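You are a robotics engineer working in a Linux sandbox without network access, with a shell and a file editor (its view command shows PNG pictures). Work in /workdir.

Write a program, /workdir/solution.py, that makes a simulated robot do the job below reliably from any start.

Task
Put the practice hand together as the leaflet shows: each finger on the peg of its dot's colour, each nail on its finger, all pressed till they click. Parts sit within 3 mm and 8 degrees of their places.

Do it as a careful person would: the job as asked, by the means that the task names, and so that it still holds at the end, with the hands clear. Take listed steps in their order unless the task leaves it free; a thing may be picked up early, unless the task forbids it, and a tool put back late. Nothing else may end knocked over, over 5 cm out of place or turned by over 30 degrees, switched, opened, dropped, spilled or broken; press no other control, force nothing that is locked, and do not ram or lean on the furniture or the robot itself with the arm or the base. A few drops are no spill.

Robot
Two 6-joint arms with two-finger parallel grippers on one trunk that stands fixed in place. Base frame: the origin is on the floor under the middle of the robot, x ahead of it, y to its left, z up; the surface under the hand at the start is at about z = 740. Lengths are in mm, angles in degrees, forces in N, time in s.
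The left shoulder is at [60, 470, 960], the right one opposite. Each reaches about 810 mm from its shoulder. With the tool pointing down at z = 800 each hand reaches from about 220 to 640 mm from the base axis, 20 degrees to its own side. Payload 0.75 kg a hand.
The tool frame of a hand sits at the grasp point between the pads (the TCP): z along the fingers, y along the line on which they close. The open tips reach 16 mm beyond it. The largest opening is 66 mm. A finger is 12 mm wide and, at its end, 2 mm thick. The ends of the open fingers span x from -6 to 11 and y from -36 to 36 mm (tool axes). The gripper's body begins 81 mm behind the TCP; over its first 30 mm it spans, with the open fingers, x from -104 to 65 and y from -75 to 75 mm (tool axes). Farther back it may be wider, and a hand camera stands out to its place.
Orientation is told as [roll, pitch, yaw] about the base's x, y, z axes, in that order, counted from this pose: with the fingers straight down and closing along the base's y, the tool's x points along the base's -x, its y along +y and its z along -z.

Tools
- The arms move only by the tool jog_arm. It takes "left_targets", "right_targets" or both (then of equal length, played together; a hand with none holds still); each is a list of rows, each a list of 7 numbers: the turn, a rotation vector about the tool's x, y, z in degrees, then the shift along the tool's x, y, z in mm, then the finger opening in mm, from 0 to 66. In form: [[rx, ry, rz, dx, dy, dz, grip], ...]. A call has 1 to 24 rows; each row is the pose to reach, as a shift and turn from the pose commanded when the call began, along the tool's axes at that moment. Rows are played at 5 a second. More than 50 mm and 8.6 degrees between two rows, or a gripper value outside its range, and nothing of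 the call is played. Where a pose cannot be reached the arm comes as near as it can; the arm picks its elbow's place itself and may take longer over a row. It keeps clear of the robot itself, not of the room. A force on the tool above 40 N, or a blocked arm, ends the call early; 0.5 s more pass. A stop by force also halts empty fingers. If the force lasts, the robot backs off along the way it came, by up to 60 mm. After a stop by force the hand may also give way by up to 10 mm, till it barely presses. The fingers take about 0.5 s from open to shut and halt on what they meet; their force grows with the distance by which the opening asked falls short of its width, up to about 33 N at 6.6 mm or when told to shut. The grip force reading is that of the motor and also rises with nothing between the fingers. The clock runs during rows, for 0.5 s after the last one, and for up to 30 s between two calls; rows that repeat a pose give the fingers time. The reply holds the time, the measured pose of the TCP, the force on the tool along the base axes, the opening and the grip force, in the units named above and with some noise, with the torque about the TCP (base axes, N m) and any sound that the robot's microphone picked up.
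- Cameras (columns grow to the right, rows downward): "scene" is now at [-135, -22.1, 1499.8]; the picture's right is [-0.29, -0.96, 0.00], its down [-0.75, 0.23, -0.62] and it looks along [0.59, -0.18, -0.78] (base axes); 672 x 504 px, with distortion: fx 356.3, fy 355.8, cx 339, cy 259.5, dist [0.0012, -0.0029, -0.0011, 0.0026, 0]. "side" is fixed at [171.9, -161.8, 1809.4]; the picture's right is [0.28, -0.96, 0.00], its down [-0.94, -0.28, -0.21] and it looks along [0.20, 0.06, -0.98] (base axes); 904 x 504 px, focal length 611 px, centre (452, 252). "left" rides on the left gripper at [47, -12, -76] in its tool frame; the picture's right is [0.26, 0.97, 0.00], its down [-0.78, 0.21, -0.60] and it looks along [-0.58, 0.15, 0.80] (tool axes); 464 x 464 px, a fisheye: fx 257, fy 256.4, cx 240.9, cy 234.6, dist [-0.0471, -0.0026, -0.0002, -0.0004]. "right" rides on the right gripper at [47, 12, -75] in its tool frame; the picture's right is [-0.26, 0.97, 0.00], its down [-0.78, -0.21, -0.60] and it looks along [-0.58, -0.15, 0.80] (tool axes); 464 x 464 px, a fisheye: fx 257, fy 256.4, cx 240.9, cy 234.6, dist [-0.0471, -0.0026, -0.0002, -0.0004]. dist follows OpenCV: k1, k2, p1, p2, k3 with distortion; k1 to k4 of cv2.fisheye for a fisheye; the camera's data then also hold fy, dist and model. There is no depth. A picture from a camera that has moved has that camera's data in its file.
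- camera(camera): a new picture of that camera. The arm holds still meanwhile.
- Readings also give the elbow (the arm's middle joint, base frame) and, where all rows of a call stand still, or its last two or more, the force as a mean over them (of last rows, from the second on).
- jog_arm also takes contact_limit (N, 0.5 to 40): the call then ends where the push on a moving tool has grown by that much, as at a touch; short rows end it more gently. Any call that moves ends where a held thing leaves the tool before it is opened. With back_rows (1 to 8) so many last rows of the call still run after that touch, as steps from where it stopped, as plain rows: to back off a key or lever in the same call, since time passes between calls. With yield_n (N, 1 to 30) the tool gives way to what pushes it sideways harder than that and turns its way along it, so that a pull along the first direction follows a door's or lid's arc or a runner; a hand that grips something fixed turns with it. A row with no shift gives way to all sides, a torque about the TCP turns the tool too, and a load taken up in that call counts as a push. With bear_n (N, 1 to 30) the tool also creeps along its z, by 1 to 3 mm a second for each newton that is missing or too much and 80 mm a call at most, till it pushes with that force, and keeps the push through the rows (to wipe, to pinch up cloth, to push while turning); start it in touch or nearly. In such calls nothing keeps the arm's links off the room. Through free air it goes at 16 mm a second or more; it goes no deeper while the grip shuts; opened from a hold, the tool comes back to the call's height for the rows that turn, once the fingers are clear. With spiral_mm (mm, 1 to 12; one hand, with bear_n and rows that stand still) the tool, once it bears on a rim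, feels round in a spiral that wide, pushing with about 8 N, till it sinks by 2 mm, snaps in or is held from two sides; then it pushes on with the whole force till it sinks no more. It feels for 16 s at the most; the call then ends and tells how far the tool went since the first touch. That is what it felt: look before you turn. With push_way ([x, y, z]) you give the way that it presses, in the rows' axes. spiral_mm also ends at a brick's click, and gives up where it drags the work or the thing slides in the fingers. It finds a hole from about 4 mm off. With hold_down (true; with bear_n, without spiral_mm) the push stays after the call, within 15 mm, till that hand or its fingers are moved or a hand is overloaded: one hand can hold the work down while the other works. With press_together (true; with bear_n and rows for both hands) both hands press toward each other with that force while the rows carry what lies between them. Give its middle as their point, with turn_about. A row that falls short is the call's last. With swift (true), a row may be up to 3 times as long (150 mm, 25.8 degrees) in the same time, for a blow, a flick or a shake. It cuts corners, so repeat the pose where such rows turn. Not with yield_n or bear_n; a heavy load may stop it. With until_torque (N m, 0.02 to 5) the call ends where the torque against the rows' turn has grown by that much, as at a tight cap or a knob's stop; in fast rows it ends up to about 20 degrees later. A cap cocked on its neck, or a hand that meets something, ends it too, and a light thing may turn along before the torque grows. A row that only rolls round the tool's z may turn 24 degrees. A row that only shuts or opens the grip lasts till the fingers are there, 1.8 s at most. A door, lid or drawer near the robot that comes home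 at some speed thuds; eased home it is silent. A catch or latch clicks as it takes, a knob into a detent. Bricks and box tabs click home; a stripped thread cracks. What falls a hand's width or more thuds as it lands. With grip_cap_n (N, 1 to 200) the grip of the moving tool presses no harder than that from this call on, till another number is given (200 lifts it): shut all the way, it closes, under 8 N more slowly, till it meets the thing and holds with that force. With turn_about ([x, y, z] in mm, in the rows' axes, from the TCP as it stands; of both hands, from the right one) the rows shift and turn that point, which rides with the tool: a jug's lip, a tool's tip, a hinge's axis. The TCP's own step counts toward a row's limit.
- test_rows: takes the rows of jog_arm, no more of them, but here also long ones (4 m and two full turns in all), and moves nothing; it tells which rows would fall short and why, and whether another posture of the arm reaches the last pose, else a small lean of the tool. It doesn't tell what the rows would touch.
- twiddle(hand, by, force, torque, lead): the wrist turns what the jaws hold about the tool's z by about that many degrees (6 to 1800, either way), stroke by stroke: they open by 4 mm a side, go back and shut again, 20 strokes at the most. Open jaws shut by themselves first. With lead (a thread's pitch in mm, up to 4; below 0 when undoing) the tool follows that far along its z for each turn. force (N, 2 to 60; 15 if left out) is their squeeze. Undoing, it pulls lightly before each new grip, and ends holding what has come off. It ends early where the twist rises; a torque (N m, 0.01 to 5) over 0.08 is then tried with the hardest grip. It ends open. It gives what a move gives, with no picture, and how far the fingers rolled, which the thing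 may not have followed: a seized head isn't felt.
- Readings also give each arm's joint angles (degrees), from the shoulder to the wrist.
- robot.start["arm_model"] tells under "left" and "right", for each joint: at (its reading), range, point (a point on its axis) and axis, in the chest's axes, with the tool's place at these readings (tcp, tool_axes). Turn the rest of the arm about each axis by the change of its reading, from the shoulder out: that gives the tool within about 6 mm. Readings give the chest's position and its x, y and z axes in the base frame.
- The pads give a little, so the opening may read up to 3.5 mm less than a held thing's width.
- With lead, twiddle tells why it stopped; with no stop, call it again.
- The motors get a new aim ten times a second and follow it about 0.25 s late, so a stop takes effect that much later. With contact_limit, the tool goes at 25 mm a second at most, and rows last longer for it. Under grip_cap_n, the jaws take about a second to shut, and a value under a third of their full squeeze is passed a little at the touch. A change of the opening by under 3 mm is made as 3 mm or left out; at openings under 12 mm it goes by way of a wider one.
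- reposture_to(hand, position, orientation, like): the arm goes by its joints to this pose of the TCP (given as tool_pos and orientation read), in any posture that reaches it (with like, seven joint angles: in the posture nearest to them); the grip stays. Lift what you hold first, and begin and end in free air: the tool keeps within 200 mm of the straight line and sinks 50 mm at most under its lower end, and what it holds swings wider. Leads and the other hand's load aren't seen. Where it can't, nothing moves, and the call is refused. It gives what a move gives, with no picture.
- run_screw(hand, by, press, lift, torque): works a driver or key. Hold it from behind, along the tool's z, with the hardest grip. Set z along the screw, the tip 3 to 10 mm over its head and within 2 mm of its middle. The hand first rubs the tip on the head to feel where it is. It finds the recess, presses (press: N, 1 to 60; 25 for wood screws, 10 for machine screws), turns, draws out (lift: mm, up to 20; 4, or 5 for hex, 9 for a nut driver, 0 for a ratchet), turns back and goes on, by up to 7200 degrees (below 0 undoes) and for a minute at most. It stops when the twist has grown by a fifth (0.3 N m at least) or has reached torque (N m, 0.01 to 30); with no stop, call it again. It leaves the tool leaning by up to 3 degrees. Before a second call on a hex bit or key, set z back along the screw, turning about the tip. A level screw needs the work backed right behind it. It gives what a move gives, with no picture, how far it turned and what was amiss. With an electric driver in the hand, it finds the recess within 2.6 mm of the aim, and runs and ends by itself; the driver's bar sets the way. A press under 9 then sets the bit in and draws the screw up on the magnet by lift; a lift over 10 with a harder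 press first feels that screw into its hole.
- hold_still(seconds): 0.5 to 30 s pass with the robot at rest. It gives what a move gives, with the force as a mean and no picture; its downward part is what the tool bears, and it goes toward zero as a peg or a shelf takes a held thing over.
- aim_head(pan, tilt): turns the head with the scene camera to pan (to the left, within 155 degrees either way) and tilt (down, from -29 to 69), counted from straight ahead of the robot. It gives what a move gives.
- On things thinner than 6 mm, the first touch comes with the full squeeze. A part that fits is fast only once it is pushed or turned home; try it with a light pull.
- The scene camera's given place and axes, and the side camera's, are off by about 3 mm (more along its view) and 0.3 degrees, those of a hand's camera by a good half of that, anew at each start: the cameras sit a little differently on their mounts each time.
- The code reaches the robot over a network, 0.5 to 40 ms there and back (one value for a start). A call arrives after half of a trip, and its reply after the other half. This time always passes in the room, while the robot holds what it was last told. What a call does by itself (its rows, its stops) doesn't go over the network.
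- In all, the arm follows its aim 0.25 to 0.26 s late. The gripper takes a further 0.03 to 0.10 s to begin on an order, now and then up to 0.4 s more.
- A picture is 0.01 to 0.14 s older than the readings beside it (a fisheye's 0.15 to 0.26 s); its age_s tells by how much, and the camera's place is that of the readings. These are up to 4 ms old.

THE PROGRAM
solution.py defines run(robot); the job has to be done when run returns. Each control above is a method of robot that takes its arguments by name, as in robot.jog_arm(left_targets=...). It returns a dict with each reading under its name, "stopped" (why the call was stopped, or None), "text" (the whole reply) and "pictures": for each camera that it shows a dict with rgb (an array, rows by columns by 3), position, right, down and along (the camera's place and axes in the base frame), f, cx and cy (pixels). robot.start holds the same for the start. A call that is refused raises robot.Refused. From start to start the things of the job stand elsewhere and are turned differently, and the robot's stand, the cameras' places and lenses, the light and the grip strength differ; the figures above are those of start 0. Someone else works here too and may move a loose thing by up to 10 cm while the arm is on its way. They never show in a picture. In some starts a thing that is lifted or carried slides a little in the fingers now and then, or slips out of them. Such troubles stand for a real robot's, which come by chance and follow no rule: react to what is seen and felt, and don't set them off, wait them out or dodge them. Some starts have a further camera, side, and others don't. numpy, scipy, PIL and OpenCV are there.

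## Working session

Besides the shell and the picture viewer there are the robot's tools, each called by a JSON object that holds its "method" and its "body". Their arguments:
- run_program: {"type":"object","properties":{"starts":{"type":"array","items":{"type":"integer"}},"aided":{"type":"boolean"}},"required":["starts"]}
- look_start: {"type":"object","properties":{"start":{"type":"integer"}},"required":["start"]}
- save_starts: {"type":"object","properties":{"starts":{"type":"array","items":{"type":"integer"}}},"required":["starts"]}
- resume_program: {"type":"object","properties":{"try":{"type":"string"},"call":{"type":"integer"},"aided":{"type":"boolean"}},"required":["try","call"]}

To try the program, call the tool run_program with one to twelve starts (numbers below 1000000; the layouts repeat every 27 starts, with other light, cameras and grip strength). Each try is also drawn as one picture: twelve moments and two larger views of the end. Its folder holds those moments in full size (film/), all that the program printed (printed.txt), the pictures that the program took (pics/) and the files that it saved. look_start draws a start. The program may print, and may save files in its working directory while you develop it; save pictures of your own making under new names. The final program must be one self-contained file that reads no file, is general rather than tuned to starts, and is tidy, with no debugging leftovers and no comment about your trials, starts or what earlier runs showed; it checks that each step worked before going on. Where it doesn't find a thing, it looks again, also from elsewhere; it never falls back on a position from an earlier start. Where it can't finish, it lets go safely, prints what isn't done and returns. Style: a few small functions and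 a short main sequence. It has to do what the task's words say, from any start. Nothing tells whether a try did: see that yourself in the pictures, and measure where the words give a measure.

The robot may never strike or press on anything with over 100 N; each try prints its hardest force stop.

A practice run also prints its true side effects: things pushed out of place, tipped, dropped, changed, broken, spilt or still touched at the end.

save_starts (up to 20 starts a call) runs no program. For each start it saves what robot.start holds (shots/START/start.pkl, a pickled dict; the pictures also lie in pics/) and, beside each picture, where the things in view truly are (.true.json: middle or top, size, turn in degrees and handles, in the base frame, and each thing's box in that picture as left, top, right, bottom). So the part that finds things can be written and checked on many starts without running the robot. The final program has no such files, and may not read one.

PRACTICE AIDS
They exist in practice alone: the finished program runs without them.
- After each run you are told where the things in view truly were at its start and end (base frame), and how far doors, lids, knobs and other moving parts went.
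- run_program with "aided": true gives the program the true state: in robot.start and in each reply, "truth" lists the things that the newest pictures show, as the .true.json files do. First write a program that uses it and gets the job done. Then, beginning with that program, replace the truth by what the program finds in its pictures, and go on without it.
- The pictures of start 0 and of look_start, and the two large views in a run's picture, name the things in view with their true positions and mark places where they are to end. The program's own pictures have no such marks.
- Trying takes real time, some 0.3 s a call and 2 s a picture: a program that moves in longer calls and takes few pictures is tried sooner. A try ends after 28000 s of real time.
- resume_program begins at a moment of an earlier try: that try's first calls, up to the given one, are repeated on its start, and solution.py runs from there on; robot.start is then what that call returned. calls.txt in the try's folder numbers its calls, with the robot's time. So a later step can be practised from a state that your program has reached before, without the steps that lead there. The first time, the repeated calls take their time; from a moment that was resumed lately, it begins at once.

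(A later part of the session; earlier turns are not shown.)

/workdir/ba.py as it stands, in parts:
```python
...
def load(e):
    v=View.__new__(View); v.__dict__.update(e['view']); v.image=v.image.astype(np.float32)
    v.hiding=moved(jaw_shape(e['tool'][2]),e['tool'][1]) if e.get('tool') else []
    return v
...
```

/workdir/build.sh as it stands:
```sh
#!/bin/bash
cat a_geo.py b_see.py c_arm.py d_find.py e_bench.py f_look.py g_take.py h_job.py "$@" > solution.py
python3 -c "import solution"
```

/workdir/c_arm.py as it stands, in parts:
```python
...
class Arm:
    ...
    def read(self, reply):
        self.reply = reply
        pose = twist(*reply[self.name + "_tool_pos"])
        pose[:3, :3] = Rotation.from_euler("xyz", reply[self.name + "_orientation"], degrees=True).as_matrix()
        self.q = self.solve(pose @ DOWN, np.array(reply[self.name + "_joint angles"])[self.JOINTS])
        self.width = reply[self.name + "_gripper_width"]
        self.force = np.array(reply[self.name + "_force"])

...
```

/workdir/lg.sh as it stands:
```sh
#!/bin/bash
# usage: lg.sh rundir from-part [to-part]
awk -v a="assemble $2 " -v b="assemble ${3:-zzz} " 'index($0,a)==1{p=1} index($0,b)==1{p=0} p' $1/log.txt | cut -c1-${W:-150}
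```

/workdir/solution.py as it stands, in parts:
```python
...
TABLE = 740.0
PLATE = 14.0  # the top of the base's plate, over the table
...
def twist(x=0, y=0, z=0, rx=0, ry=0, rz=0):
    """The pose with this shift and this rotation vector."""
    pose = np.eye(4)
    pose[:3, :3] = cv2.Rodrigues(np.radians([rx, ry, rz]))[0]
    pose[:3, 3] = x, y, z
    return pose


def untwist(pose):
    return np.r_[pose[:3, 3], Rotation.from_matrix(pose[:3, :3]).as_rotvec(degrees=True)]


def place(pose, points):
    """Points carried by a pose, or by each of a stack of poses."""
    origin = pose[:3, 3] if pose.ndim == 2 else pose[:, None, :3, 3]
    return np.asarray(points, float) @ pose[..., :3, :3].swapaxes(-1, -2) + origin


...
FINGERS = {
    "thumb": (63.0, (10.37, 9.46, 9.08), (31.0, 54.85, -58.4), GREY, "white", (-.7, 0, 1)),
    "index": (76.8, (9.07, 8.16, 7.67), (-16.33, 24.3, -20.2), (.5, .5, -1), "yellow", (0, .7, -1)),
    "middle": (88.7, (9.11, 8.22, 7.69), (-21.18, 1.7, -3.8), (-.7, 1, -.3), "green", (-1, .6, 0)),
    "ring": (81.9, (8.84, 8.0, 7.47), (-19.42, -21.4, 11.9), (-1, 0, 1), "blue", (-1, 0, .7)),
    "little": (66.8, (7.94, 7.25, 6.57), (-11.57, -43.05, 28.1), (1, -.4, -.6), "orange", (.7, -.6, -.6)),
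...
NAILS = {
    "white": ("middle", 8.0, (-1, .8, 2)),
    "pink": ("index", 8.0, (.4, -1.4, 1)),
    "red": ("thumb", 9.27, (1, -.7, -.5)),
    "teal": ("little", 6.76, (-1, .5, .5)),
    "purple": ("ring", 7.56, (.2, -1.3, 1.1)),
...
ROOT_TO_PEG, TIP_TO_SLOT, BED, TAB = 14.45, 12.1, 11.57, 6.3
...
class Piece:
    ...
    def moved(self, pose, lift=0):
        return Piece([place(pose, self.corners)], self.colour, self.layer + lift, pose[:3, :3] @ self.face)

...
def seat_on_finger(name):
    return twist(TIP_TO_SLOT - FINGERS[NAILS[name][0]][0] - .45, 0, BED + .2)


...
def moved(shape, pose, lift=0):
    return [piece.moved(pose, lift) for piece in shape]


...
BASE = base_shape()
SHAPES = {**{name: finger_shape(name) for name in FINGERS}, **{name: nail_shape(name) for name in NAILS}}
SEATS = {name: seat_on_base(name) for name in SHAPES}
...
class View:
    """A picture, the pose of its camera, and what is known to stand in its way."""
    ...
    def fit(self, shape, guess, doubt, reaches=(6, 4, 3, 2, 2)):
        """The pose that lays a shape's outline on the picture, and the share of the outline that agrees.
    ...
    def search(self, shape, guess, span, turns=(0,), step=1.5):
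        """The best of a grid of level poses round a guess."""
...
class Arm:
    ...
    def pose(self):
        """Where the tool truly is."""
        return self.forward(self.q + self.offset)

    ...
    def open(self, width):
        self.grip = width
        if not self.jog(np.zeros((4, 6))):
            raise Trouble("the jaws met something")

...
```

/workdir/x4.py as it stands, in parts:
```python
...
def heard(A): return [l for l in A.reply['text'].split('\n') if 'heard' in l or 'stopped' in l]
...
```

```bash
cd /workdir && for d in runs/054_start*; do awk -v d=$d '/^assemble/{n=$2} /^[a-z_]+ /{c=$1} /pop/{print substr(d,10), n, c, $0}' $d/log.txt | cut -c1-170; done; echo; for r in 046 047 048 051 052 053 054; do echo $r $(cat runs/${r}_start*/log.txt | grep -c "heard.*pop"); done; W=150 ./lg.sh runs/054_start2063 white | grep -E "heard|^assemble|^press_home|^is_in|-> " | cut -c1-130
```

```text
start2030 red lower_into_place        448 ['move', 'move'] [475.6, -201.3, 787.6] F [-2.6, -1.1, 4.0] w 17.8 ['heard: pop']
start2053 red lower_into_place        480 ['move', 'move'] [376.3, -152.4, 782.2] F [0.1, 0.5, 4.7] w 17.8 ['heard: pop']
start2063 pink press_home        439 ['press', 'press_home'] [344.1, -201.9, 786.8] F [-1.1, -0.4, -1.0] w 0.0 ['heard: pop']
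start2063 red press_home        481 ['move', 'move'] [424.8, -152.5, 788.1] F [-1.4, -0.8, 4.2] w 0.0 ['heard: pop']
start2063 red press_home        485 ['press', 'press_home'] [425.2, -152.8, 787.4] F [-1.7, -2.7, -0.5] w 0.0 ['heard: pop']
start2064 red lower_into_place        469 ['move', 'move'] [427.7, -103.1, 786.7] F [-5.1, -6.1, 3.7] w 17.9 ['heard: pop']
start2065 white lower_into_place        379 ['move', 'move'] [326.8, -248.0, 784.9] F [0.2, 1.8, 2.5] w 14.8 ['heard: pop']
start2067 red lower_into_place        617 ['move', 'move'] [425.2, -100.9, 782.9] F [-3.4, -3.6, 1.7] w 17.9 ['heard: pop']
start2068 red lower_into_place        583 ['move', 'move'] [424.4, -199.9, 787.2] F [-6.2, -4.2, 7.9] w 17.8 ['heard: pop']
start2069 pink press_home        472 ['press', 'press_home'] [393.4, -148.9, 786.8] F [1.7, 2.2, 0.3] w 0.0 ['heard: pop']
start2069 red lower_into_place        499 ['move', 'move'] [472.3, -99.6, 789.4] F [-4.0, -3.1, 3.8] w 17.8 ['heard: pop']
start2070 red lower_into_place        594 ['move', 'move'] [425.0, -199.8, 782.1] F [-1.4, -0.4, 3.4] w 17.9 ['heard: pop']

046 14
047 13
048 9
051 15
052 8
053 9
054 12
assemble white call 350 clock 670.8 real 584
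press_home white call 380 clock 720.2 real 632
       390 ['press', 'press_home'] [324.3, -243.2, 786.2] F [0.5, -0.8, 26.5] w 0.0 ['heard: snap']
is_in_place white call 392 clock 743.4 real 649
   -> True clicks 6 of 6 askew [ 0.01 -0.01] []
assemble pink call 394 clock 745.4 real 651
press_home pink call 432 clock 808.4 real 711
       438 ['press', 'press_home'] [344.3, -201.8, 786.6] F [1.3, 1.1, 14.9] w 0.0 ['heard: snap']
       439 ['press', 'press_home'] [344.1, -201.9, 786.8] F [-1.1, -0.4, -1.0] w 0.0 ['heard: pop']
       440 ['move', 'move'] [344.3, -202.0, 794.6] F [0.0, -0.7, -3.0] w 0.0 ['heard: snap']
is_in_place pink call 440 clock 822.7 real 722
   -> True clicks 7 of 7 askew [ 0.84 -0.94] []
assemble red call 442 clock 824.4 real 724
press_home red call 477 clock 883.0 real 777
       481 ['move', 'move'] [424.8, -152.5, 788.1] F [-1.4, -0.8, 4.2] w 0.0 ['heard: pop']
       483 ['press', 'press_home'] [424.7, -152.3, 787.7] F [-0.3, -0.2, 18.6] w 0.0 ['heard: snap']
       484 ['press', 'press_home'] [424.5, -152.4, 787.0] F [-2.4, -2.2, 23.2] w 0.0 ['heard: snap']
       485 ['press', 'press_home'] [425.2, -152.8, 787.4] F [-1.7, -2.7, -0.5] w 0.0 ['heard: pop']
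       486 ['move', 'move'] [426.2, -152.7, 795.6] F [0.7, 0.6, -2.5] w 0.0 ['heard: snap']
is_in_place red call 486 clock 898.2 real 793
   -> True clicks 8 of 8 askew [-0.24  0.37] []
assemble teal call 488 clock 899.9 real 795
press_home teal call 516 clock 945.9 real 842
       525 ['press', 'press_home'] [359.3, -318.6, 785.2] F [-0.7, -0.2, 22.4] w 0.0 ['heard: snap']
is_in_place teal call 527 clock 965.3 real 859
   -> True clicks 9 of 9 askew [-0.5   0.71] []
assemble purple call 529 clock 967.2 real 861
press_home purple call 588 clock 1068.0 real 960
       596 ['press', 'press_home'] [334.4, -283.8, 786.0] F [0.9, 0.6, 19.3] w 0.0 ['heard: snap']
is_in_place purple call 598 clock 1086.5 real 978
   -> True clicks 10 of 10 askew [ 0.14 -0.14] []
```

{"method": "run_program", "body": {"starts": [2071,2072,2073,2074,2075,2076,2077,2078,2079,31415,271828,577215]}}

```text
start 2071: the program ran to its end; ended at 1084 s after 612 calls; force stops 0; side effects: none; picture: runs/055_start2071/film.png
truly, at the start (base frame, mm): practice thumb middle [472.0, 159.0, 748.0], turned 173.0 degrees; red false nail middle [338.0, -531.0, 768.0], turned -7.0 degrees; practice index finger middle [380.0, 279.0, 748.0], turned 109.0 degrees; pink false nail middle [288.0, -423.0, 768.0], turned -45.0 degrees; practice middle finger middle [323.0, 110.0, 748.0], turned -169.0 degrees; white false nail middle [321.0, -496.0, 768.0], turned -61.0 degrees; practice ring finger middle [275.0, 244.0, 748.0], turned 174.0 degrees; purple false nail middle [354.0, -568.0, 768.0], turned -77.0 degrees; practice little finger middle [408.0, 60.0, 748.0], turned 97.0 degrees; teal false nail middle [304.0, -459.0, 768.0], turned -93.0 degrees; practice hand base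 middle [420.0, -200.0, 766.0], turned -90.0 degrees
truly, at the end (base frame, mm): practice thumb middle [436.0, -120.0, 762.0], turned -91.0 degrees; red false nail middle [423.0, -97.0, 764.0], turned -90.0 degrees; practice index finger middle [369.0, -163.0, 762.0], turned -90.0 degrees; pink false nail middle [337.0, -152.0, 764.0], turned -91.0 degrees; practice middle finger middle [356.0, -196.0, 762.0], turned -89.0 degrees; white false nail middle [316.0, -194.0, 764.0], turned -91.0 degrees; practice ring finger middle [362.0, -229.0, 762.0], turned -90.0 degrees; purple false nail middle [326.0, -236.0, 764.0], turned -90.0 degrees; practice little finger middle [381.0, -258.0, 762.0], turned -90.0 degrees; teal false nail middle [355.0, -271.0, 764.0], turned -91.0 degrees; nail holder middle [326.0, -493.0, 755.0], turned -66.0 degrees
all ten parts are in place and have clicked

start 2072: the program ran to its end; ended at 1020 s after 567 calls; force stops 0; side effects: none; picture: runs/055_start2072/film.png
truly, at the start (base frame, mm): practice thumb middle [460.0, -86.0, 748.0], turned 177.0 degrees; red false nail middle [340.0, -659.0, 768.0], turned -21.0 degrees; practice index finger middle [449.0, 27.0, 748.0], turned 85.0 degrees; pink false nail middle [317.0, -542.0, 768.0], turned -59.0 degrees; practice middle finger middle [366.0, -156.0, 748.0], turned 98.0 degrees; white false nail middle [332.0, -621.0, 768.0], turned -75.0 degrees; practice ring finger middle [283.0, -78.0, 748.0], turned 69.0 degrees; purple false nail middle [347.0, -699.0, 768.0], turned -91.0 degrees; practice little finger middle [229.0, 83.0, 748.0], turned -130.0 degrees; teal false nail middle [325.0, -581.0, 768.0], turned -107.0 degrees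; practice hand base middle [420.0, -350.0, 766.0], turned -90.0 degrees
truly, at the end (base frame, mm): practice thumb middle [436.0, -270.0, 762.0], turned -90.0 degrees; red false nail middle [422.0, -247.0, 764.0], turned -90.0 degrees; practice index finger middle [370.0, -313.0, 762.0], turned -91.0 degrees; pink false nail middle [338.0, -301.0, 764.0], turned -91.0 degrees; practice middle finger middle [356.0, -346.0, 762.0], turned -90.0 degrees; white false nail middle [316.0, -343.0, 764.0], turned -90.0 degrees; practice ring finger middle [362.0, -379.0, 762.0], turned -90.0 degrees; purple false nail middle [326.0, -387.0, 764.0], turned -88.0 degrees; practice little finger middle [381.0, -408.0, 762.0], turned -90.0 degrees; teal false nail middle [355.0, -421.0, 764.0], turned -91.0 degrees; nail holder middle [338.0, -623.0, 755.0], turned -79.0 degrees
all ten parts are in place and have clicked

start 2073: the program ran to its end; ended at 1171 s after 645 calls; force stops 0; side effects: none; picture: runs/055_start2073/film.png
truly, at the start (base frame, mm): practice thumb middle [394.0, 53.0, 748.0], turned 93.0 degrees; red false nail middle [490.0, -493.0, 768.0], turned -6.0 degrees; practice index finger middle [523.0, 39.0, 748.0], turned -24.0 degrees; pink false nail middle [438.0, -387.0, 768.0], turned -44.0 degrees; practice middle finger middle [247.0, 11.0, 748.0], turned -168.0 degrees; white false nail middle [472.0, -459.0, 768.0], turned -60.0 degrees; practice ring finger middle [257.0, 291.0, 748.0], turned 6.0 degrees; purple false nail middle [507.0, -530.0, 768.0], turned -76.0 degrees; practice little finger middle [338.0, 228.0, 748.0], turned 98.0 degrees; teal false nail middle [455.0, -422.0, 768.0], turned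 -92.0 degrees; practice hand base middle [420.0, -150.0, 766.0], turned -90.0 degrees
truly, at the end (base frame, mm): practice thumb middle [436.0, -70.0, 762.0], turned -90.0 degrees; red false nail middle [422.0, -47.0, 764.0], turned -91.0 degrees; practice index finger middle [370.0, -113.0, 762.0], turned -90.0 degrees; pink false nail middle [338.0, -102.0, 764.0], turned -90.0 degrees; practice middle finger middle [356.0, -146.0, 762.0], turned -90.0 degrees; white false nail middle [316.0, -143.0, 764.0], turned -90.0 degrees; practice ring finger middle [362.0, -179.0, 762.0], turned -90.0 degrees; purple false nail middle [326.0, -186.0, 764.0], turned -91.0 degrees; practice little finger middle [381.0, -208.0, 762.0], turned -90.0 degrees; teal false nail middle [355.0, -221.0, 764.0], turned -90.0 degrees
index: it is not where it was
all ten parts are in place and have clicked

start 2074: the program ran to its end; ended at 1008 s after 566 calls; force stops 1, the hardest at 41 N; side effects: none; picture: runs/055_start2074/film.png
truly, at the start (base frame, mm): practice thumb middle [421.0, 68.0, 748.0], turned 126.0 degrees; red false nail middle [356.0, -550.0, 768.0], turned -31.0 degrees; practice index finger middle [583.0, 136.0, 748.0], turned 31.0 degrees; pink false nail middle [353.0, -432.0, 768.0], turned -69.0 degrees; practice middle finger middle [433.0, -62.0, 748.0], turned -25.0 degrees; white false nail middle [354.0, -511.0, 768.0], turned -85.0 degrees; practice ring finger middle [318.0, 204.0, 748.0], turned -164.0 degrees; purple false nail middle [356.0, -591.0, 768.0], turned -101.0 degrees; practice little finger middle [560.0, -12.0, 748.0], turned 57.0 degrees; teal false nail middle [354.0, -470.0, 768.0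], turned -117.0 degrees; practice hand base middle [520.0, -250.0, 766.0], turned -90.0 degrees
truly, at the end (base frame, mm): practice thumb middle [536.0, -170.0, 762.0], turned -92.0 degrees; red false nail middle [523.0, -147.0, 764.0], turned -91.0 degrees; practice index finger middle [469.0, -213.0, 762.0], turned -90.0 degrees; pink false nail middle [438.0, -201.0, 764.0], turned -91.0 degrees; practice middle finger middle [456.0, -246.0, 762.0], turned -89.0 degrees; white false nail middle [416.0, -244.0, 764.0], turned -90.0 degrees; practice ring finger middle [462.0, -279.0, 762.0], turned -90.0 degrees; purple false nail middle [427.0, -287.0, 764.0], turned -88.0 degrees; practice little finger middle [481.0, -308.0, 762.0], turned -90.0 degrees; teal false nail middle [455.0, -321.0, 764.0], turned -90.0 degrees; nail holder middle [359.0, -511.0, 755.0], turned -89.0 degrees
all ten parts are in place and have clicked

start 2075: the program ran to its end; ended at 1102 s after 619 calls; force stops 1, the hardest at 40 N; side effects: none; picture: runs/055_start2075/film.png
truly, at the start (base frame, mm): practice thumb middle [346.0, 91.0, 748.0], turned 27.0 degrees; red false nail middle [462.0, -561.0, 768.0], turned -54.0 degrees; practice index finger middle [460.0, 68.0, 748.0], turned -169.0 degrees; pink false nail middle [505.0, -450.0, 768.0], turned -92.0 degrees; practice middle finger middle [345.0, -44.0, 748.0], turned -85.0 degrees; white false nail middle [476.0, -524.0, 768.0], turned -108.0 degrees; practice ring finger middle [241.0, 107.0, 748.0], turned 19.0 degrees; purple false nail middle [447.0, -598.0, 768.0], turned -124.0 degrees; practice little finger middle [513.0, -38.0, 748.0], turned 29.0 degrees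; teal false nail middle [491.0, -487.0, 768.0], turned -140.0 degrees; practice hand base middle [420.0, -250.0, 766.0], turned -90.0 degrees; practice hand leaflet middle [720.0, -129.0, 873.0], turned -73.0 degrees
truly, at the end (base frame, mm): practice thumb middle [436.0, -170.0, 762.0], turned -90.0 degrees; red false nail middle [423.0, -147.0, 764.0], turned -90.0 degrees; practice index finger middle [370.0, -213.0, 762.0], turned -90.0 degrees; pink false nail middle [338.0, -202.0, 764.0], turned -91.0 degrees; practice middle finger middle [356.0, -246.0, 762.0], turned -90.0 degrees; white false nail middle [316.0, -242.0, 764.0], turned -92.0 degrees; practice ring finger middle [362.0, -279.0, 762.0], turned -90.0 degrees; purple false nail middle [326.0, -286.0, 764.0], turned -91.0 degrees; practice little finger middle [381.0, -307.0, 762.0], turned -90.0 degrees; teal false nail middle [355.0, -320.0, 764.0], turned -92.0 degrees; nail holder middle [483.0, -527.0, 755.0], turned -111.0 degrees
thumb: the views of the base do not agree
middle: the jaws met something
all ten parts are in place and have clicked

start 2076: the program ran to its end; ended at 999 s after 568 calls; force stops 0; side effects: none; picture: runs/055_start2076/film.png
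truly, at the start (base frame, mm): practice thumb middle [448.0, 36.0, 748.0], turned 153.0 degrees; red false nail middle [529.0, -646.0, 768.0], turned -41.0 degrees; practice index finger middle [408.0, -84.0, 748.0], turned -155.0 degrees; pink false nail middle [547.0, -529.0, 768.0], turned -79.0 degrees; practice middle finger middle [289.0, -94.0, 748.0], turned -89.0 degrees; white false nail middle [534.0, -607.0, 768.0], turned -95.0 degrees; practice ring finger middle [453.0, 197.0, 748.0], turned -82.0 degrees; purple false nail middle [522.0, -686.0, 768.0], turned -111.0 degrees; practice little finger middle [532.0, -53.0, 748.0], turned -61.0 degrees; teal false nail middle [541.0, -567.0, 768.0], turned -127.0 degrees; practice hand base middle [470.0, -300.0, 766.0], turned -90.0 degrees; practice hand leaflet middle [773.0, -270.0, 873.0], turned -74.0 degrees
truly, at the end (base frame, mm): practice thumb middle [486.0, -220.0, 762.0], turned -90.0 degrees; red false nail middle [472.0, -197.0, 764.0], turned -89.0 degrees; practice index finger middle [419.0, -263.0, 762.0], turned -90.0 degrees; pink false nail middle [388.0, -252.0, 764.0], turned -91.0 degrees; practice middle finger middle [406.0, -296.0, 762.0], turned -90.0 degrees; white false nail middle [366.0, -293.0, 764.0], turned -87.0 degrees; practice ring finger middle [412.0, -329.0, 762.0], turned -90.0 degrees; purple false nail middle [376.0, -336.0, 764.0], turned -90.0 degrees; practice little finger middle [431.0, -358.0, 762.0], turned -90.0 degrees; teal false nail middle [405.0, -371.0, 764.0], turned -91.0 degrees; nail holder middle [539.0, -608.0, 755.0], turned -98.0 degrees
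ring: it is not where it was
all ten parts are in place and have clicked

start 2077: the program ran to its end; ended at 1095 s after 621 calls; force stops 0; side effects: none; picture: runs/055_start2077/film.png
truly, at the start (base frame, mm): practice thumb middle [361.0, 114.0, 748.0], turned -112.0 degrees; red false nail middle [490.0, -655.0, 768.0], turned -34.0 degrees; practice index finger middle [483.0, 194.0, 748.0], turned 117.0 degrees; pink false nail middle [493.0, -536.0, 768.0], turned -72.0 degrees; practice middle finger middle [326.0, -109.0, 748.0], turned 139.0 degrees; white false nail middle [490.0, -616.0, 768.0], turned -88.0 degrees; practice ring finger middle [421.0, 12.0, 748.0], turned 138.0 degrees; purple false nail middle [488.0, -695.0, 768.0], turned -104.0 degrees; practice little finger middle [472.0, -85.0, 748.0], turned 7.0 degrees; teal false nail middle [492.0, -575.0, 768.0], turned -120.0 degrees; practice hand base middle [470.0, -300.0, 766.0], turned -90.0 degrees
truly, at the end (base frame, mm): practice thumb middle [486.0, -220.0, 762.0], turned -90.0 degrees; red false nail middle [472.0, -197.0, 764.0], turned -90.0 degrees; practice index finger middle [420.0, -263.0, 762.0], turned -90.0 degrees; pink false nail middle [388.0, -252.0, 764.0], turned -90.0 degrees; practice middle finger middle [406.0, -296.0, 762.0], turned -90.0 degrees; white false nail middle [366.0, -293.0, 764.0], turned -90.0 degrees; practice ring finger middle [412.0, -329.0, 762.0], turned -90.0 degrees; purple false nail middle [376.0, -336.0, 764.0], turned -91.0 degrees; practice little finger middle [431.0, -358.0, 762.0], turned -89.0 degrees; teal false nail middle [405.0, -371.0, 764.0], turned -90.0 degrees; nail holder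 middle [498.0, -617.0, 755.0], turned -91.0 degrees
all ten parts are in place and have clicked

start 2078: the program ran to its end; ended at 1050 s after 591 calls; force stops 0; side effects: none; picture: runs/055_start2078/film.png
truly, at the start (base frame, mm): practice thumb middle [340.0, 16.0, 748.0], turned -170.0 degrees; red false nail middle [366.0, -534.0, 768.0], turned -2.0 degrees; practice index finger middle [309.0, 187.0, 748.0], turned -37.0 degrees; pink false nail middle [306.0, -431.0, 768.0], turned -40.0 degrees; practice middle finger middle [258.0, 39.0, 748.0], turned -10.0 degrees; white false nail middle [346.0, -500.0, 768.0], turned -56.0 degrees; practice ring finger middle [424.0, 281.0, 748.0], turned -71.0 degrees; purple false nail middle [386.0, -569.0, 768.0], turned -72.0 degrees; practice little finger middle [501.0, 28.0, 748.0], turned -169.0 degrees; teal false nail middle [326.0, -465.0, 768.0], turned -88.0 degrees; practice hand base middle [470.0, -200.0, 766.0], turned -90.0 degrees
truly, at the end (base frame, mm): practice thumb middle [486.0, -120.0, 762.0], turned -88.0 degrees; red false nail middle [471.0, -98.0, 764.0], turned -89.0 degrees; practice index finger middle [419.0, -163.0, 762.0], turned -90.0 degrees; pink false nail middle [387.0, -152.0, 764.0], turned -91.0 degrees; practice middle finger middle [406.0, -196.0, 762.0], turned -90.0 degrees; white false nail middle [366.0, -193.0, 764.0], turned -91.0 degrees; practice ring finger middle [412.0, -229.0, 762.0], turned -90.0 degrees; purple false nail middle [376.0, -236.0, 764.0], turned -91.0 degrees; practice little finger middle [431.0, -258.0, 762.0], turned -90.0 degrees; teal false nail middle [405.0, -271.0, 764.0], turned -91.0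 degrees; nail holder middle [350.0, -497.0, 755.0], turned -60.0 degrees
all ten parts are in place and have clicked

start 2079: the program ran to its end; ended at 1197 s after 661 calls; force stops 0; side effects: none; picture: runs/055_start2079/film.png
truly, at the start (base frame, mm): practice thumb middle [382.0, 206.0, 748.0], turned -125.0 degrees; red false nail middle [409.0, -522.0, 768.0], turned -54.0 degrees; practice index finger middle [270.0, 56.0, 748.0], turned -163.0 degrees; pink false nail middle [454.0, -412.0, 768.0], turned -92.0 degrees; practice middle finger middle [381.0, 16.0, 748.0], turned -10.0 degrees; white false nail middle [423.0, -486.0, 768.0], turned -108.0 degrees; practice ring finger middle [505.0, 28.0, 748.0], turned 61.0 degrees; purple false nail middle [393.0, -559.0, 768.0], turned -124.0 degrees; practice little finger middle [536.0, 139.0, 748.0], turned 41.0 degrees; teal false nail middle [439.0, -448.0, 768.0], turned -140.0 degrees; practice hand base middle [470.0, -200.0, 766.0], turned -90.0 degrees
truly, at the end (base frame, mm): practice thumb middle [486.0, -120.0, 762.0], turned -92.0 degrees; red false nail middle [473.0, -97.0, 764.0], turned -91.0 degrees; practice index finger middle [419.0, -163.0, 762.0], turned -90.0 degrees; pink false nail middle [387.0, -152.0, 764.0], turned -90.0 degrees; practice middle finger middle [407.0, -195.0, 762.0], turned -92.0 degrees; white false nail middle [367.0, -190.0, 764.0], turned -92.0 degrees; practice ring finger middle [412.0, -229.0, 762.0], turned -90.0 degrees; purple false nail middle [376.0, -237.0, 764.0], turned -91.0 degrees; practice little finger middle [431.0, -258.0, 762.0], turned -90.0 degrees; teal false nail middle [405.0, -271.0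, 764.0], turned -91.0 degrees; nail holder middle [428.0, -488.0, 755.0], turned -112.0 degrees
all ten parts are in place and have clicked

start 31415: the program ran to its end; ended at 1051 s after 590 calls; force stops 1, the hardest at 40 N; side effects: none; picture: runs/055_start31415/film.png
truly, at the start (base frame, mm): practice thumb middle [319.0, 147.0, 748.0], turned -127.0 degrees; red false nail middle [604.0, -588.0, 768.0], turned -4.0 degrees; practice index finger middle [510.0, 158.0, 748.0], turned -20.0 degrees; pink false nail middle [548.0, -483.0, 768.0], turned -42.0 degrees; practice middle finger middle [516.0, -26.0, 748.0], turned 149.0 degrees; white false nail middle [585.0, -554.0, 768.0], turned -58.0 degrees; practice ring finger middle [360.0, 41.0, 748.0], turned 110.0 degrees; purple false nail middle [622.0, -624.0, 768.0], turned -74.0 degrees; practice little finger middle [331.0, -176.0, 748.0], turned -49.0 degrees; teal false nail middle [566.0, -517.0, 768.0], turned -90.0 degrees; practice hand base middle [520.0, -250.0, 766.0], turned -90.0 degrees
truly, at the end (base frame, mm): practice thumb middle [536.0, -169.0, 762.0], turned -91.0 degrees; red false nail middle [523.0, -147.0, 764.0], turned -91.0 degrees; practice index finger middle [470.0, -213.0, 762.0], turned -91.0 degrees; pink false nail middle [438.0, -201.0, 764.0], turned -90.0 degrees; practice middle finger middle [456.0, -246.0, 762.0], turned -90.0 degrees; white false nail middle [416.0, -243.0, 764.0], turned -90.0 degrees; practice ring finger middle [462.0, -279.0, 762.0], turned -89.0 degrees; purple false nail middle [426.0, -287.0, 764.0], turned -90.0 degrees; practice little finger middle [480.0, -307.0, 762.0], turned -90.0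 degrees; teal false nail middle [455.0, -320.0, 764.0], turned -91.0 degrees
ring: it is not where it was
all ten parts are in place and have clicked

start 271828: the program ran to its end; ended at 1184 s after 674 calls; force stops 0; side effects: none; picture: runs/055_start271828/film.png
truly, at the start (base frame, mm): practice thumb middle [472.0, 159.0, 748.0], turned 173.0 degrees; red false nail middle [338.0, -531.0, 768.0], turned -7.0 degrees; practice index finger middle [380.0, 279.0, 748.0], turned 109.0 degrees; pink false nail middle [288.0, -423.0, 768.0], turned -45.0 degrees; practice middle finger middle [323.0, 110.0, 748.0], turned -169.0 degrees; white false nail middle [321.0, -496.0, 768.0], turned -61.0 degrees; practice ring finger middle [275.0, 244.0, 748.0], turned 174.0 degrees; purple false nail middle [354.0, -568.0, 768.0], turned -77.0 degrees; practice little finger middle [408.0, 60.0, 748.0], turned 97.0 degrees; teal false nail middle [304.0, -459.0, 768.0], turned -93.0 degrees; practice hand base middle [420.0, -200.0, 766.0], turned -90.0 degrees; practice hand leaflet middle [751.0, -218.0, 873.0], turned -81.0 degrees
truly, at the end (base frame, mm): practice thumb middle [436.0, -120.0, 762.0], turned -90.0 degrees; red false nail middle [422.0, -97.0, 764.0], turned -89.0 degrees; practice index finger middle [369.0, -164.0, 762.0], turned -90.0 degrees; pink false nail middle [337.0, -152.0, 764.0], turned -89.0 degrees; practice middle finger middle [356.0, -196.0, 762.0], turned -90.0 degrees; white false nail middle [316.0, -193.0, 764.0], turned -90.0 degrees; practice ring finger middle [362.0, -229.0, 762.0], turned -90.0 degrees; purple false nail middle [326.0, -236.0, 764.0], turned -90.0 degrees; practice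 little finger middle [381.0, -257.0, 762.0], turned -90.0 degrees; teal false nail middle [355.0, -271.0, 764.0], turned -91.0 degrees; nail holder middle [325.0, -493.0, 755.0], turned -66.0 degrees
all ten parts are in place and have clicked

start 577215: the program ran to its end; ended at 1259 s after 719 calls; force stops 0; side effects: none; picture: runs/055_start577215/film.png
truly, at the start (base frame, mm): practice thumb middle [467.0, 107.0, 748.0], turned 164.0 degrees; red false nail middle [340.0, -485.0, 768.0], turned -33.0 degrees; practice index finger middle [357.0, 312.0, 748.0], turned 7.0 degrees; pink false nail middle [341.0, -366.0, 768.0], turned -71.0 degrees; practice middle finger middle [291.0, 109.0, 748.0], turned 21.0 degrees; white false nail middle [339.0, -446.0, 768.0], turned -87.0 degrees; practice ring finger middle [254.0, 248.0, 748.0], turned 171.0 degrees; purple false nail middle [338.0, -525.0, 768.0], turned -103.0 degrees; practice little finger middle [378.0, 64.0, 748.0], turned 149.0 degrees; teal false nail middle [341.0, -405.0, 768.0], turned -119.0 degrees; practice hand base middle [420.0, -150.0, 766.0], turned -90.0 degrees
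truly, at the end (base frame, mm): practice thumb middle [436.0, -70.0, 762.0], turned -90.0 degrees; red false nail middle [422.0, -47.0, 764.0], turned -90.0 degrees; practice index finger middle [369.0, -113.0, 762.0], turned -90.0 degrees; pink false nail middle [337.0, -102.0, 764.0], turned -90.0 degrees; practice middle finger middle [356.0, -146.0, 762.0], turned -90.0 degrees; white false nail middle [316.0, -143.0, 764.0], turned -91.0 degrees; practice ring finger middle [362.0, -178.0, 762.0], turned -91.0 degrees; purple false nail middle [326.0, -185.0, 764.0], turned -91.0 degrees; practice little finger middle [381.0, -208.0, 762.0], turned -90.0 degrees; teal false nail middle [355.0, -221.0, 764.0], turned -92.0 degrees; nail holder middle [344.0, -447.0, 755.0], turned -91.0 degrees
all ten parts are in place and have clicked
```

```bash
cd /workdir; ls runs/055_start2079 | head -20; ls runs/055_start2079/pics | tail -4; ls runs/055_start2079/film | tail -4; sed -n 1,3p runs/055_start2079/calls.txt | cut -c1-250; grep -c . runs/055_start2079/calls.txt; grep -n "pop\|snap" runs/055_start2079/calls.txt | cut -c1-200 | head
```

```text
calls.txt
film
film.png
pics
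printed.txt
solution.py
702_right.json
702_right.png
716_right.json
716_right.png
08_691s.png
09_855s.png
10_1001s.png
11_1197s.png
1 0.8 s reposture_to
2 1.5 s reposture_to
3 1.6 s camera
661
```

View /workdir/runs/055_start2079/film.png

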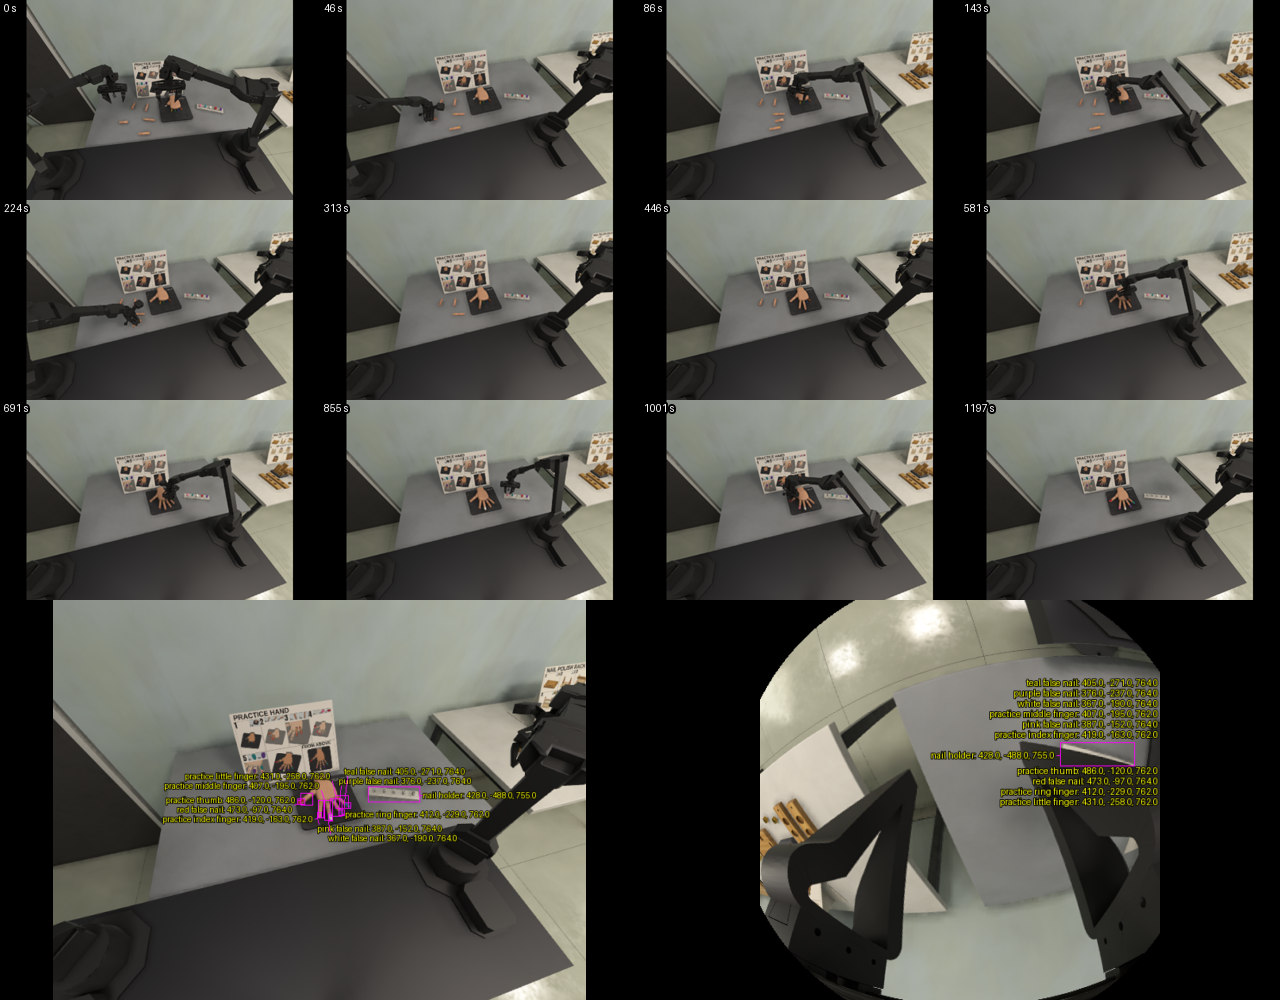

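```bash
cd /workdir && cat > v43.py <<'E'
import sys,glob,json,numpy as np
from PIL import Image
from solution import *
np.set_printoptions(precision=1,suppress=True,linewidth=200)
d,bx,by,finger=sys.argv[1],float(sys.argv[2]),float(sys.argv[3]),sys.argv[4]
nail=[n for n in NAILS if NAILS[n][0]==finger][0]
base0=twist(bx-7.6,by+6.6,TABLE+PLATE)
hand=BASE
for f in sorted(glob.glob(d+'/pics/*_right.png')):
    j=json.load(open(f[:-3]+'json')); j['rgb']=np.array(Image.open(f).convert('RGB'))
    v=View(j)
    if norm(v.pose[:2,3]-base0[:2,3])>130 or v.pose[2,3]>920: continue
    g=v.search(hand,base0,30,(-6,-3,0,3,6),3)
    b,s=v.fit(hand,g,(10,10,10,4,4,6),(14,10,8,5,3,2,2))
    if s<.5: continue
    peg=twist(-ROOT_TO_PEG)
    p,sf=v.fit(moved(SHAPES[finger],inv(peg)),b@SEATS[finger]@peg,(.5,.5,.1,.1,.1,2),(8,6,4,3,2))
    m=untwist(inv(b@SEATS[finger]@peg)@p)
    slot=place(inv(b@SEATS[finger]@peg)@p,(ROOT_TO_PEG+TIP_TO_SLOT-FINGERS[finger][0],0,0))
    q,sn=v.fit(SHAPES[nail],p@inv(peg)@seat_on_finger(nail),(2,2,.3,1,1,3))
    print(f[-13:-10],'base %.2f'%s,'finger %.2f'%sf,m[[0,1,5]],'slot y %.1f'%slot[1],'| nail %.2f'%sn,place(inv(b@SEATS[nail])@q,(-5.5,0,0))-(-5.5,0,0) if sn>.8 else '')
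E
python3 v43.py runs/055_start2079 470 -200 middle | awk '$5>0.5'
```

```text
270 base 0.57 finger 0.99 [ 0.1  0.3 -0.1] slot y 0.4 | nail 0.25 
349 base 0.55 finger 0.89 [ 0.   0.1 -0.1] slot y 0.2 | nail 0.33 
```

```bash
cd /workdir && python3 - <<'E'
s=open('v43.py').read()
s=s.replace("hand=BASE\n","hand=BASE+[p for n in FINGERS for p in moved(SHAPES[n],SEATS[n],1)]\nlast=None\n")
s=s.replace("""    g=v.search(hand,base0,30,(-6,-3,0,3,6),3)
    b,s=v.fit(hand,g,(10,10,10,4,4,6),(14,10,8,5,3,2,2))
    if s<.5: continue
""","""    if int(f[-13:-10])<int(sys.argv[5]): continue
    gs=[v.search(hand,twist(z=z)@base0,27,(-6,-3,0,3,6),3) for z in (-6,0,6)]+([last] if last is not None else [])
    b,s=max((v.fit(hand,g,(10,10,10,4,4,6),(14,10,8,5,3,2,2)) for g in gs),key=lambda r:r[1])
    if s<.55: continue
    last=b
""")
open('v43.py','w').write(s)
E
timeout 500 python3 v43.py runs/055_start2079 470 -200 middle 240 | awk '$5>0.5' | cut -c1-100
```

```text
270 base 0.56 finger 0.99 [ 0.1  0.1 -0.1] slot y 0.2 | nail 0.25 
349 base 0.63 finger 0.89 [ 0.   0.  -0.1] slot y 0.1 | nail 0.33 
419 base 0.70 finger 0.68 [-0.  -0.  -0.2] slot y 0.2 | nail 0.26 
```

```bash
cd /workdir && cp solution.py old/v11/solution_clean.py && ./build.sh dev.py && cat v19.py && python3 v19.py 053 054 | tail -30 | cut -c1-170
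```

```text
import glob,re,sys,numpy as np
for d in sorted(sum((glob.glob(f'runs/{k}_*') for k in sys.argv[1:]),[])):
    part=None; ev=[]; rows={}
    for l in open(d+'/log.txt'):
        if l.startswith('assemble'): part=l.split()[1]; rows[part]=[]
        if part is None: continue
        if "['feel'" in l: rows[part].append('feel'+re.search(r'touch: (\[.*?\])',l).group(1).replace(' ','') if 'touch:' in l else 'feel')
        if 'heard' in l: rows[part].append('+'.join(re.findall('snap|pop',l)))
        if l.startswith(('let_go','press_home')): rows[part].append(l.split()[0])
        m=re.search(r'find_play other (\S+) n\d+ \[(.*)\]',l)
        if m and float(m.group(1))>.55:
            v=float(m.group(2).split()[-1])
            if abs(v)>.45: rows[part].append('<%.1f>'%v)
    for p,r in rows.items():
        t=[float(x[1:-1]) for x in r if x.startswith('<')]
        if t and np.abs(np.cumsum(t)).max()>.9: print(d[5:],p,' '.join(r))
053_start2053 thumb let_go press_home snap <1.3>
053_start2054 red <0.7> <-0.9> <0.7> <0.5> <-0.5> let_go press_home snap
053_start2059 red <-0.7> <0.6> <1.5> let_go press_home snap <0.5>
053_start2060 red <-0.6> <-0.6> <1.0> pop snap <-1.7> <1.4> let_go press_home snap
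053_start2061 red <0.8> pop snap <0.8> let_go press_home snap
054_start2030 red <0.9> pop snap <0.5> feel[-0.1,-1.1,-5.1] let_go press_home snap
054_start2057 red <0.7> <-1.7> let_go press_home snap <-0.9>
054_start2063 index let_go press_home snap <-1.0>
054_start2063 pink <0.5> <0.7> let_go press_home snap pop snap
054_start2064 red pop snap <-0.8> let_go press_home snap <-0.5>
054_start2066 thumb let_go press_home snap <1.0>
054_start2066 red <-0.5> <-0.5> <0.5> let_go press_home snap
054_start2068 red <0.5> <0.5> pop snap feel[-1.2,-0.6,-6.0] let_go press_home snap
054_start2070 red <-0.7> <0.8> <0.7> pop <0.5> let_go snap press_home snap
```

{"method": "run_program", "body": {"starts": [2079]}}

```text
start 2079: the program ran to its end; ended at 1162 s after 638 calls; force stops 0; side effects: none; picture: runs/056_start2079/film.png
truly, at the start (base frame, mm): practice thumb middle [382.0, 206.0, 748.0], turned -125.0 degrees; red false nail middle [409.0, -522.0, 768.0], turned -54.0 degrees; practice index finger middle [270.0, 56.0, 748.0], turned -163.0 degrees; pink false nail middle [454.0, -412.0, 768.0], turned -92.0 degrees; practice middle finger middle [381.0, 16.0, 748.0], turned -10.0 degrees; white false nail middle [423.0, -486.0, 768.0], turned -108.0 degrees; practice ring finger middle [505.0, 28.0, 748.0], turned 61.0 degrees; purple false nail middle [393.0, -559.0, 768.0], turned -124.0 degrees; practice little finger middle [536.0, 139.0, 748.0], turned 41.0 degrees; teal false nail middle [439.0, -448.0, 768.0], turned -140.0 degrees; practice hand base middle [470.0, -200.0, 766.0], turned -90.0 degrees
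truly, at the end (base frame, mm): practice thumb middle [486.0, -120.0, 762.0], turned -90.0 degrees; red false nail middle [472.0, -97.0, 764.0], turned -89.0 degrees; practice index finger middle [419.0, -163.0, 762.0], turned -90.0 degrees; pink false nail middle [387.0, -152.0, 764.0], turned -89.0 degrees; practice middle finger middle [406.0, -196.0, 762.0], turned -90.0 degrees; white false nail middle [366.0, -192.0, 764.0], turned -91.0 degrees; practice ring finger middle [412.0, -229.0, 762.0], turned -90.0 degrees; purple false nail middle [376.0, -237.0, 764.0], turned -90.0 degrees; practice little finger middle [431.0, -258.0, 762.0], turned -90.0 degrees; teal false nail middle [405.0, -271.0, 764.0], turned -90.0 degrees; nail holder middle [428.0, -488.0, 755.0], turned -112.0 degrees
all ten parts are in place and have clicked
```

```bash
cd /workdir && wc -l solution.py old/v11/solution_clean.py && cmp old/v11/solution_clean.py runs/055_start2079/solution.py && echo "clean copy = run 055" ; cat > v44.py <<'E'
import re,glob,numpy as np,collections
A=collections.defaultdict(list)
for d in sorted(glob.glob('runs/05[1-9]_start*')):
    try: L=open(d+'/log.txt').read().split('\n')
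    except OSError: continue
    n=None; last={}
    for l in L:
        if l.startswith('is_in_place'): n=l.split()[1]
        m=re.match(r'\s+-> True .* askew \[([^\]]*)\]',l)
        if m: last[n]=[float(x) for x in m.group(1).split()]
    for n,v in last.items(): A[n].append((abs(v[0]) if n in 'white pink red teal purple' else abs(v[1]),d[5:]))
for n,v in A.items():
    x=np.array([a for a,_ in v]); print(n,len(x),np.percentile(x,[50,90,100]).round(2),sorted(v)[-3:])
E
python3 v44.py; python3 - <<'E'
import collections
def calls(d):
    return [l.split() for l in open(d+'/calls.txt')]
for d in ('runs/055_start2079','runs/056_start2079'):
    c=calls('/workdir/'+d)
    print(d,[(x[0],x[1]) for x in c if x[3]=='aim_head'])
    print('  relax/feel at',[(x[0]) for x in c if x[3]=='reposture_to'])
E
```

```text
  1658 solution.py
  1528 old/v11/solution_clean.py
  3186 total
clean copy = run 055
thumb 49 [0.44 0.94 1.45] [(1.08, '052_start2045'), (1.15, '054_start2066'), (1.45, '053_start2053')]
index 49 [0.18 0.57 1.41] [(0.87, '053_start2060'), (1.1, '051_start2032'), (1.41, '054_start2063')]
middle 49 [0.29 0.64 1.31] [(0.93, '053_start2053'), (1.22, '054_start2066'), (1.31, '051_start2038')]
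ring 49 [0.29 0.92 1.27] [(1.14, '054_start2069'), (1.26, '051_start2036'), (1.27, '052_start2052')]
little 49 [0.26 0.54 1.01] [(0.66, '052_start2047'), (0.8, '053_start2048'), (1.01, '051_start2037')]
white 48 [0.22 0.51 1.48] [(0.77, '053_start2053'), (0.97, '054_start2066'), (1.48, '052_start2043')]
pink 48 [0.35 0.89 1.39] [(0.96, '051_start2036'), (1.19, '053_start2060'), (1.39, '053_start2054')]
red 49 [0.33 0.84 1.42] [(1.17, '054_start2057'), (1.18, '051_start2035'), (1.42, '053_start2059')]
teal 49 [0.21 0.49 0.56] [(0.53, '053_start2060'), (0.54, '052_start2050'), (0.56, '053_start2048')]
purple 49 [0.21 0.61 0.99] [(0.87, '052_start2052'), (0.89, '054_start2069'), (0.99, '051_start2036')]
runs/055_start2079 [('7', '12.7'), ('95', '170.4'), ('168', '313.7'), ('232', '446.0'), ('306', '591.7')]
  relax/feel at ['1', '2', '428', '659']
runs/056_start2079 [('7', '12.8'), ('89', '158.7'), ('171', '313.1'), ('239', '455.2'), ('313', '602.5')]
  relax/feel at ['1', '2', '513', '636']
```

```bash
cd /workdir && grep -E "^assemble|^let_go|^press_home|^straighten" runs/056_start2079/log.txt | cut -d' ' -f1-6 | tr '\n' ';' | cut -c1-1500; echo; ls runs/055_start2079/pics | grep png | sed 's/.png//' | tr '\n' ' ' | cut -c1-2200
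```

```text
assemble thumb call 4 clock 1.5;let_go right call 71 clock 125.8;press_home thumb call 73 clock 129.8;assemble index call 86 clock 150.8;let_go right call 153 clock 279.7;press_home index call 155 clock 283.8;assemble middle call 169 clock 306.4;let_go right call 223 clock 425.3;press_home middle call 225 clock 429.4;assemble ring call 237 clock 448.7;let_go right call 296 clock 571.6;press_home ring call 298 clock 575.9;assemble little call 311 clock 596.2;let_go right call 365 clock 703.3;press_home little call 367 clock 707.5;assemble white call 376 clock 721.1;straighten white call 409 clock 774.1;let_go right call 409 clock 774.1;press_home white call 411 clock 778.4;assemble pink call 425 clock 803.1;straighten pink call 453 clock 848.4;let_go right call 453 clock 848.4;press_home pink call 455 clock 852.6;assemble red call 464 clock 867.2;straighten red call 514 clock 951.5;let_go right call 514 clock 951.5;press_home red call 516 clock 955.8;assemble teal call 528 clock 974.8;straighten teal call 582 clock 1064.5;let_go right call 582 clock 1064.5;press_home teal call 584 clock 1069.0;assemble purple call 593 clock 1083.4;straighten purple call 619 clock 1125.8;let_go right call 619 clock 1125.8;press_home purple call 621 clock 1130.3;

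000_left 000_right 000_scene 000_side 003_right 004_left 010_scene 014_left 016_left 018_left 021_left 023_left 027_left 029_left 054_right 056_right 059_right 061_right 064_right 068_right 070_right 078_right 080_right 086_right 095_right 099_right 115_right 120_scene 123_right 129_left 131_left 153_right 156_right 158_right 169_right 171_right 173_right 178_right 183_right 199_right 203_scene 205_right 211_left 213_left 231_right 234_right 236_right 244_right 246_right 248_right 251_right 256_right 270_right 273_scene 276_right 283_left 285_left 302_right 305_right 307_right 316_right 318_right 321_right 329_right 333_right 349_right 352_scene 354_left 357_left 359_left 378_right 381_right 384_right 393_right 395_right 397_right 400_right 405_right 419_right 421_right 423_right 425_right 436_right 438_right 440_right 445_right 448_right 456_right 459_right 466_right 469_right 474_right 480_right 498_right 500_right 502_right 504_right 512_right 514_right 516_right 523_right 526_right 533_right 537_right 544_right 548_right 561_right 563_right 566_right 568_right 577_right 579_right 582_right 588_right 592_right 611_right 613_right 615_right 617_right 624_right 626_right 628_right 634_right 637_right 645_right 649_right 661_right 663_right 665_right 667_right 675_right 677_right 682_right 687_right 690_right 698_right 702_right 716_right 
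```

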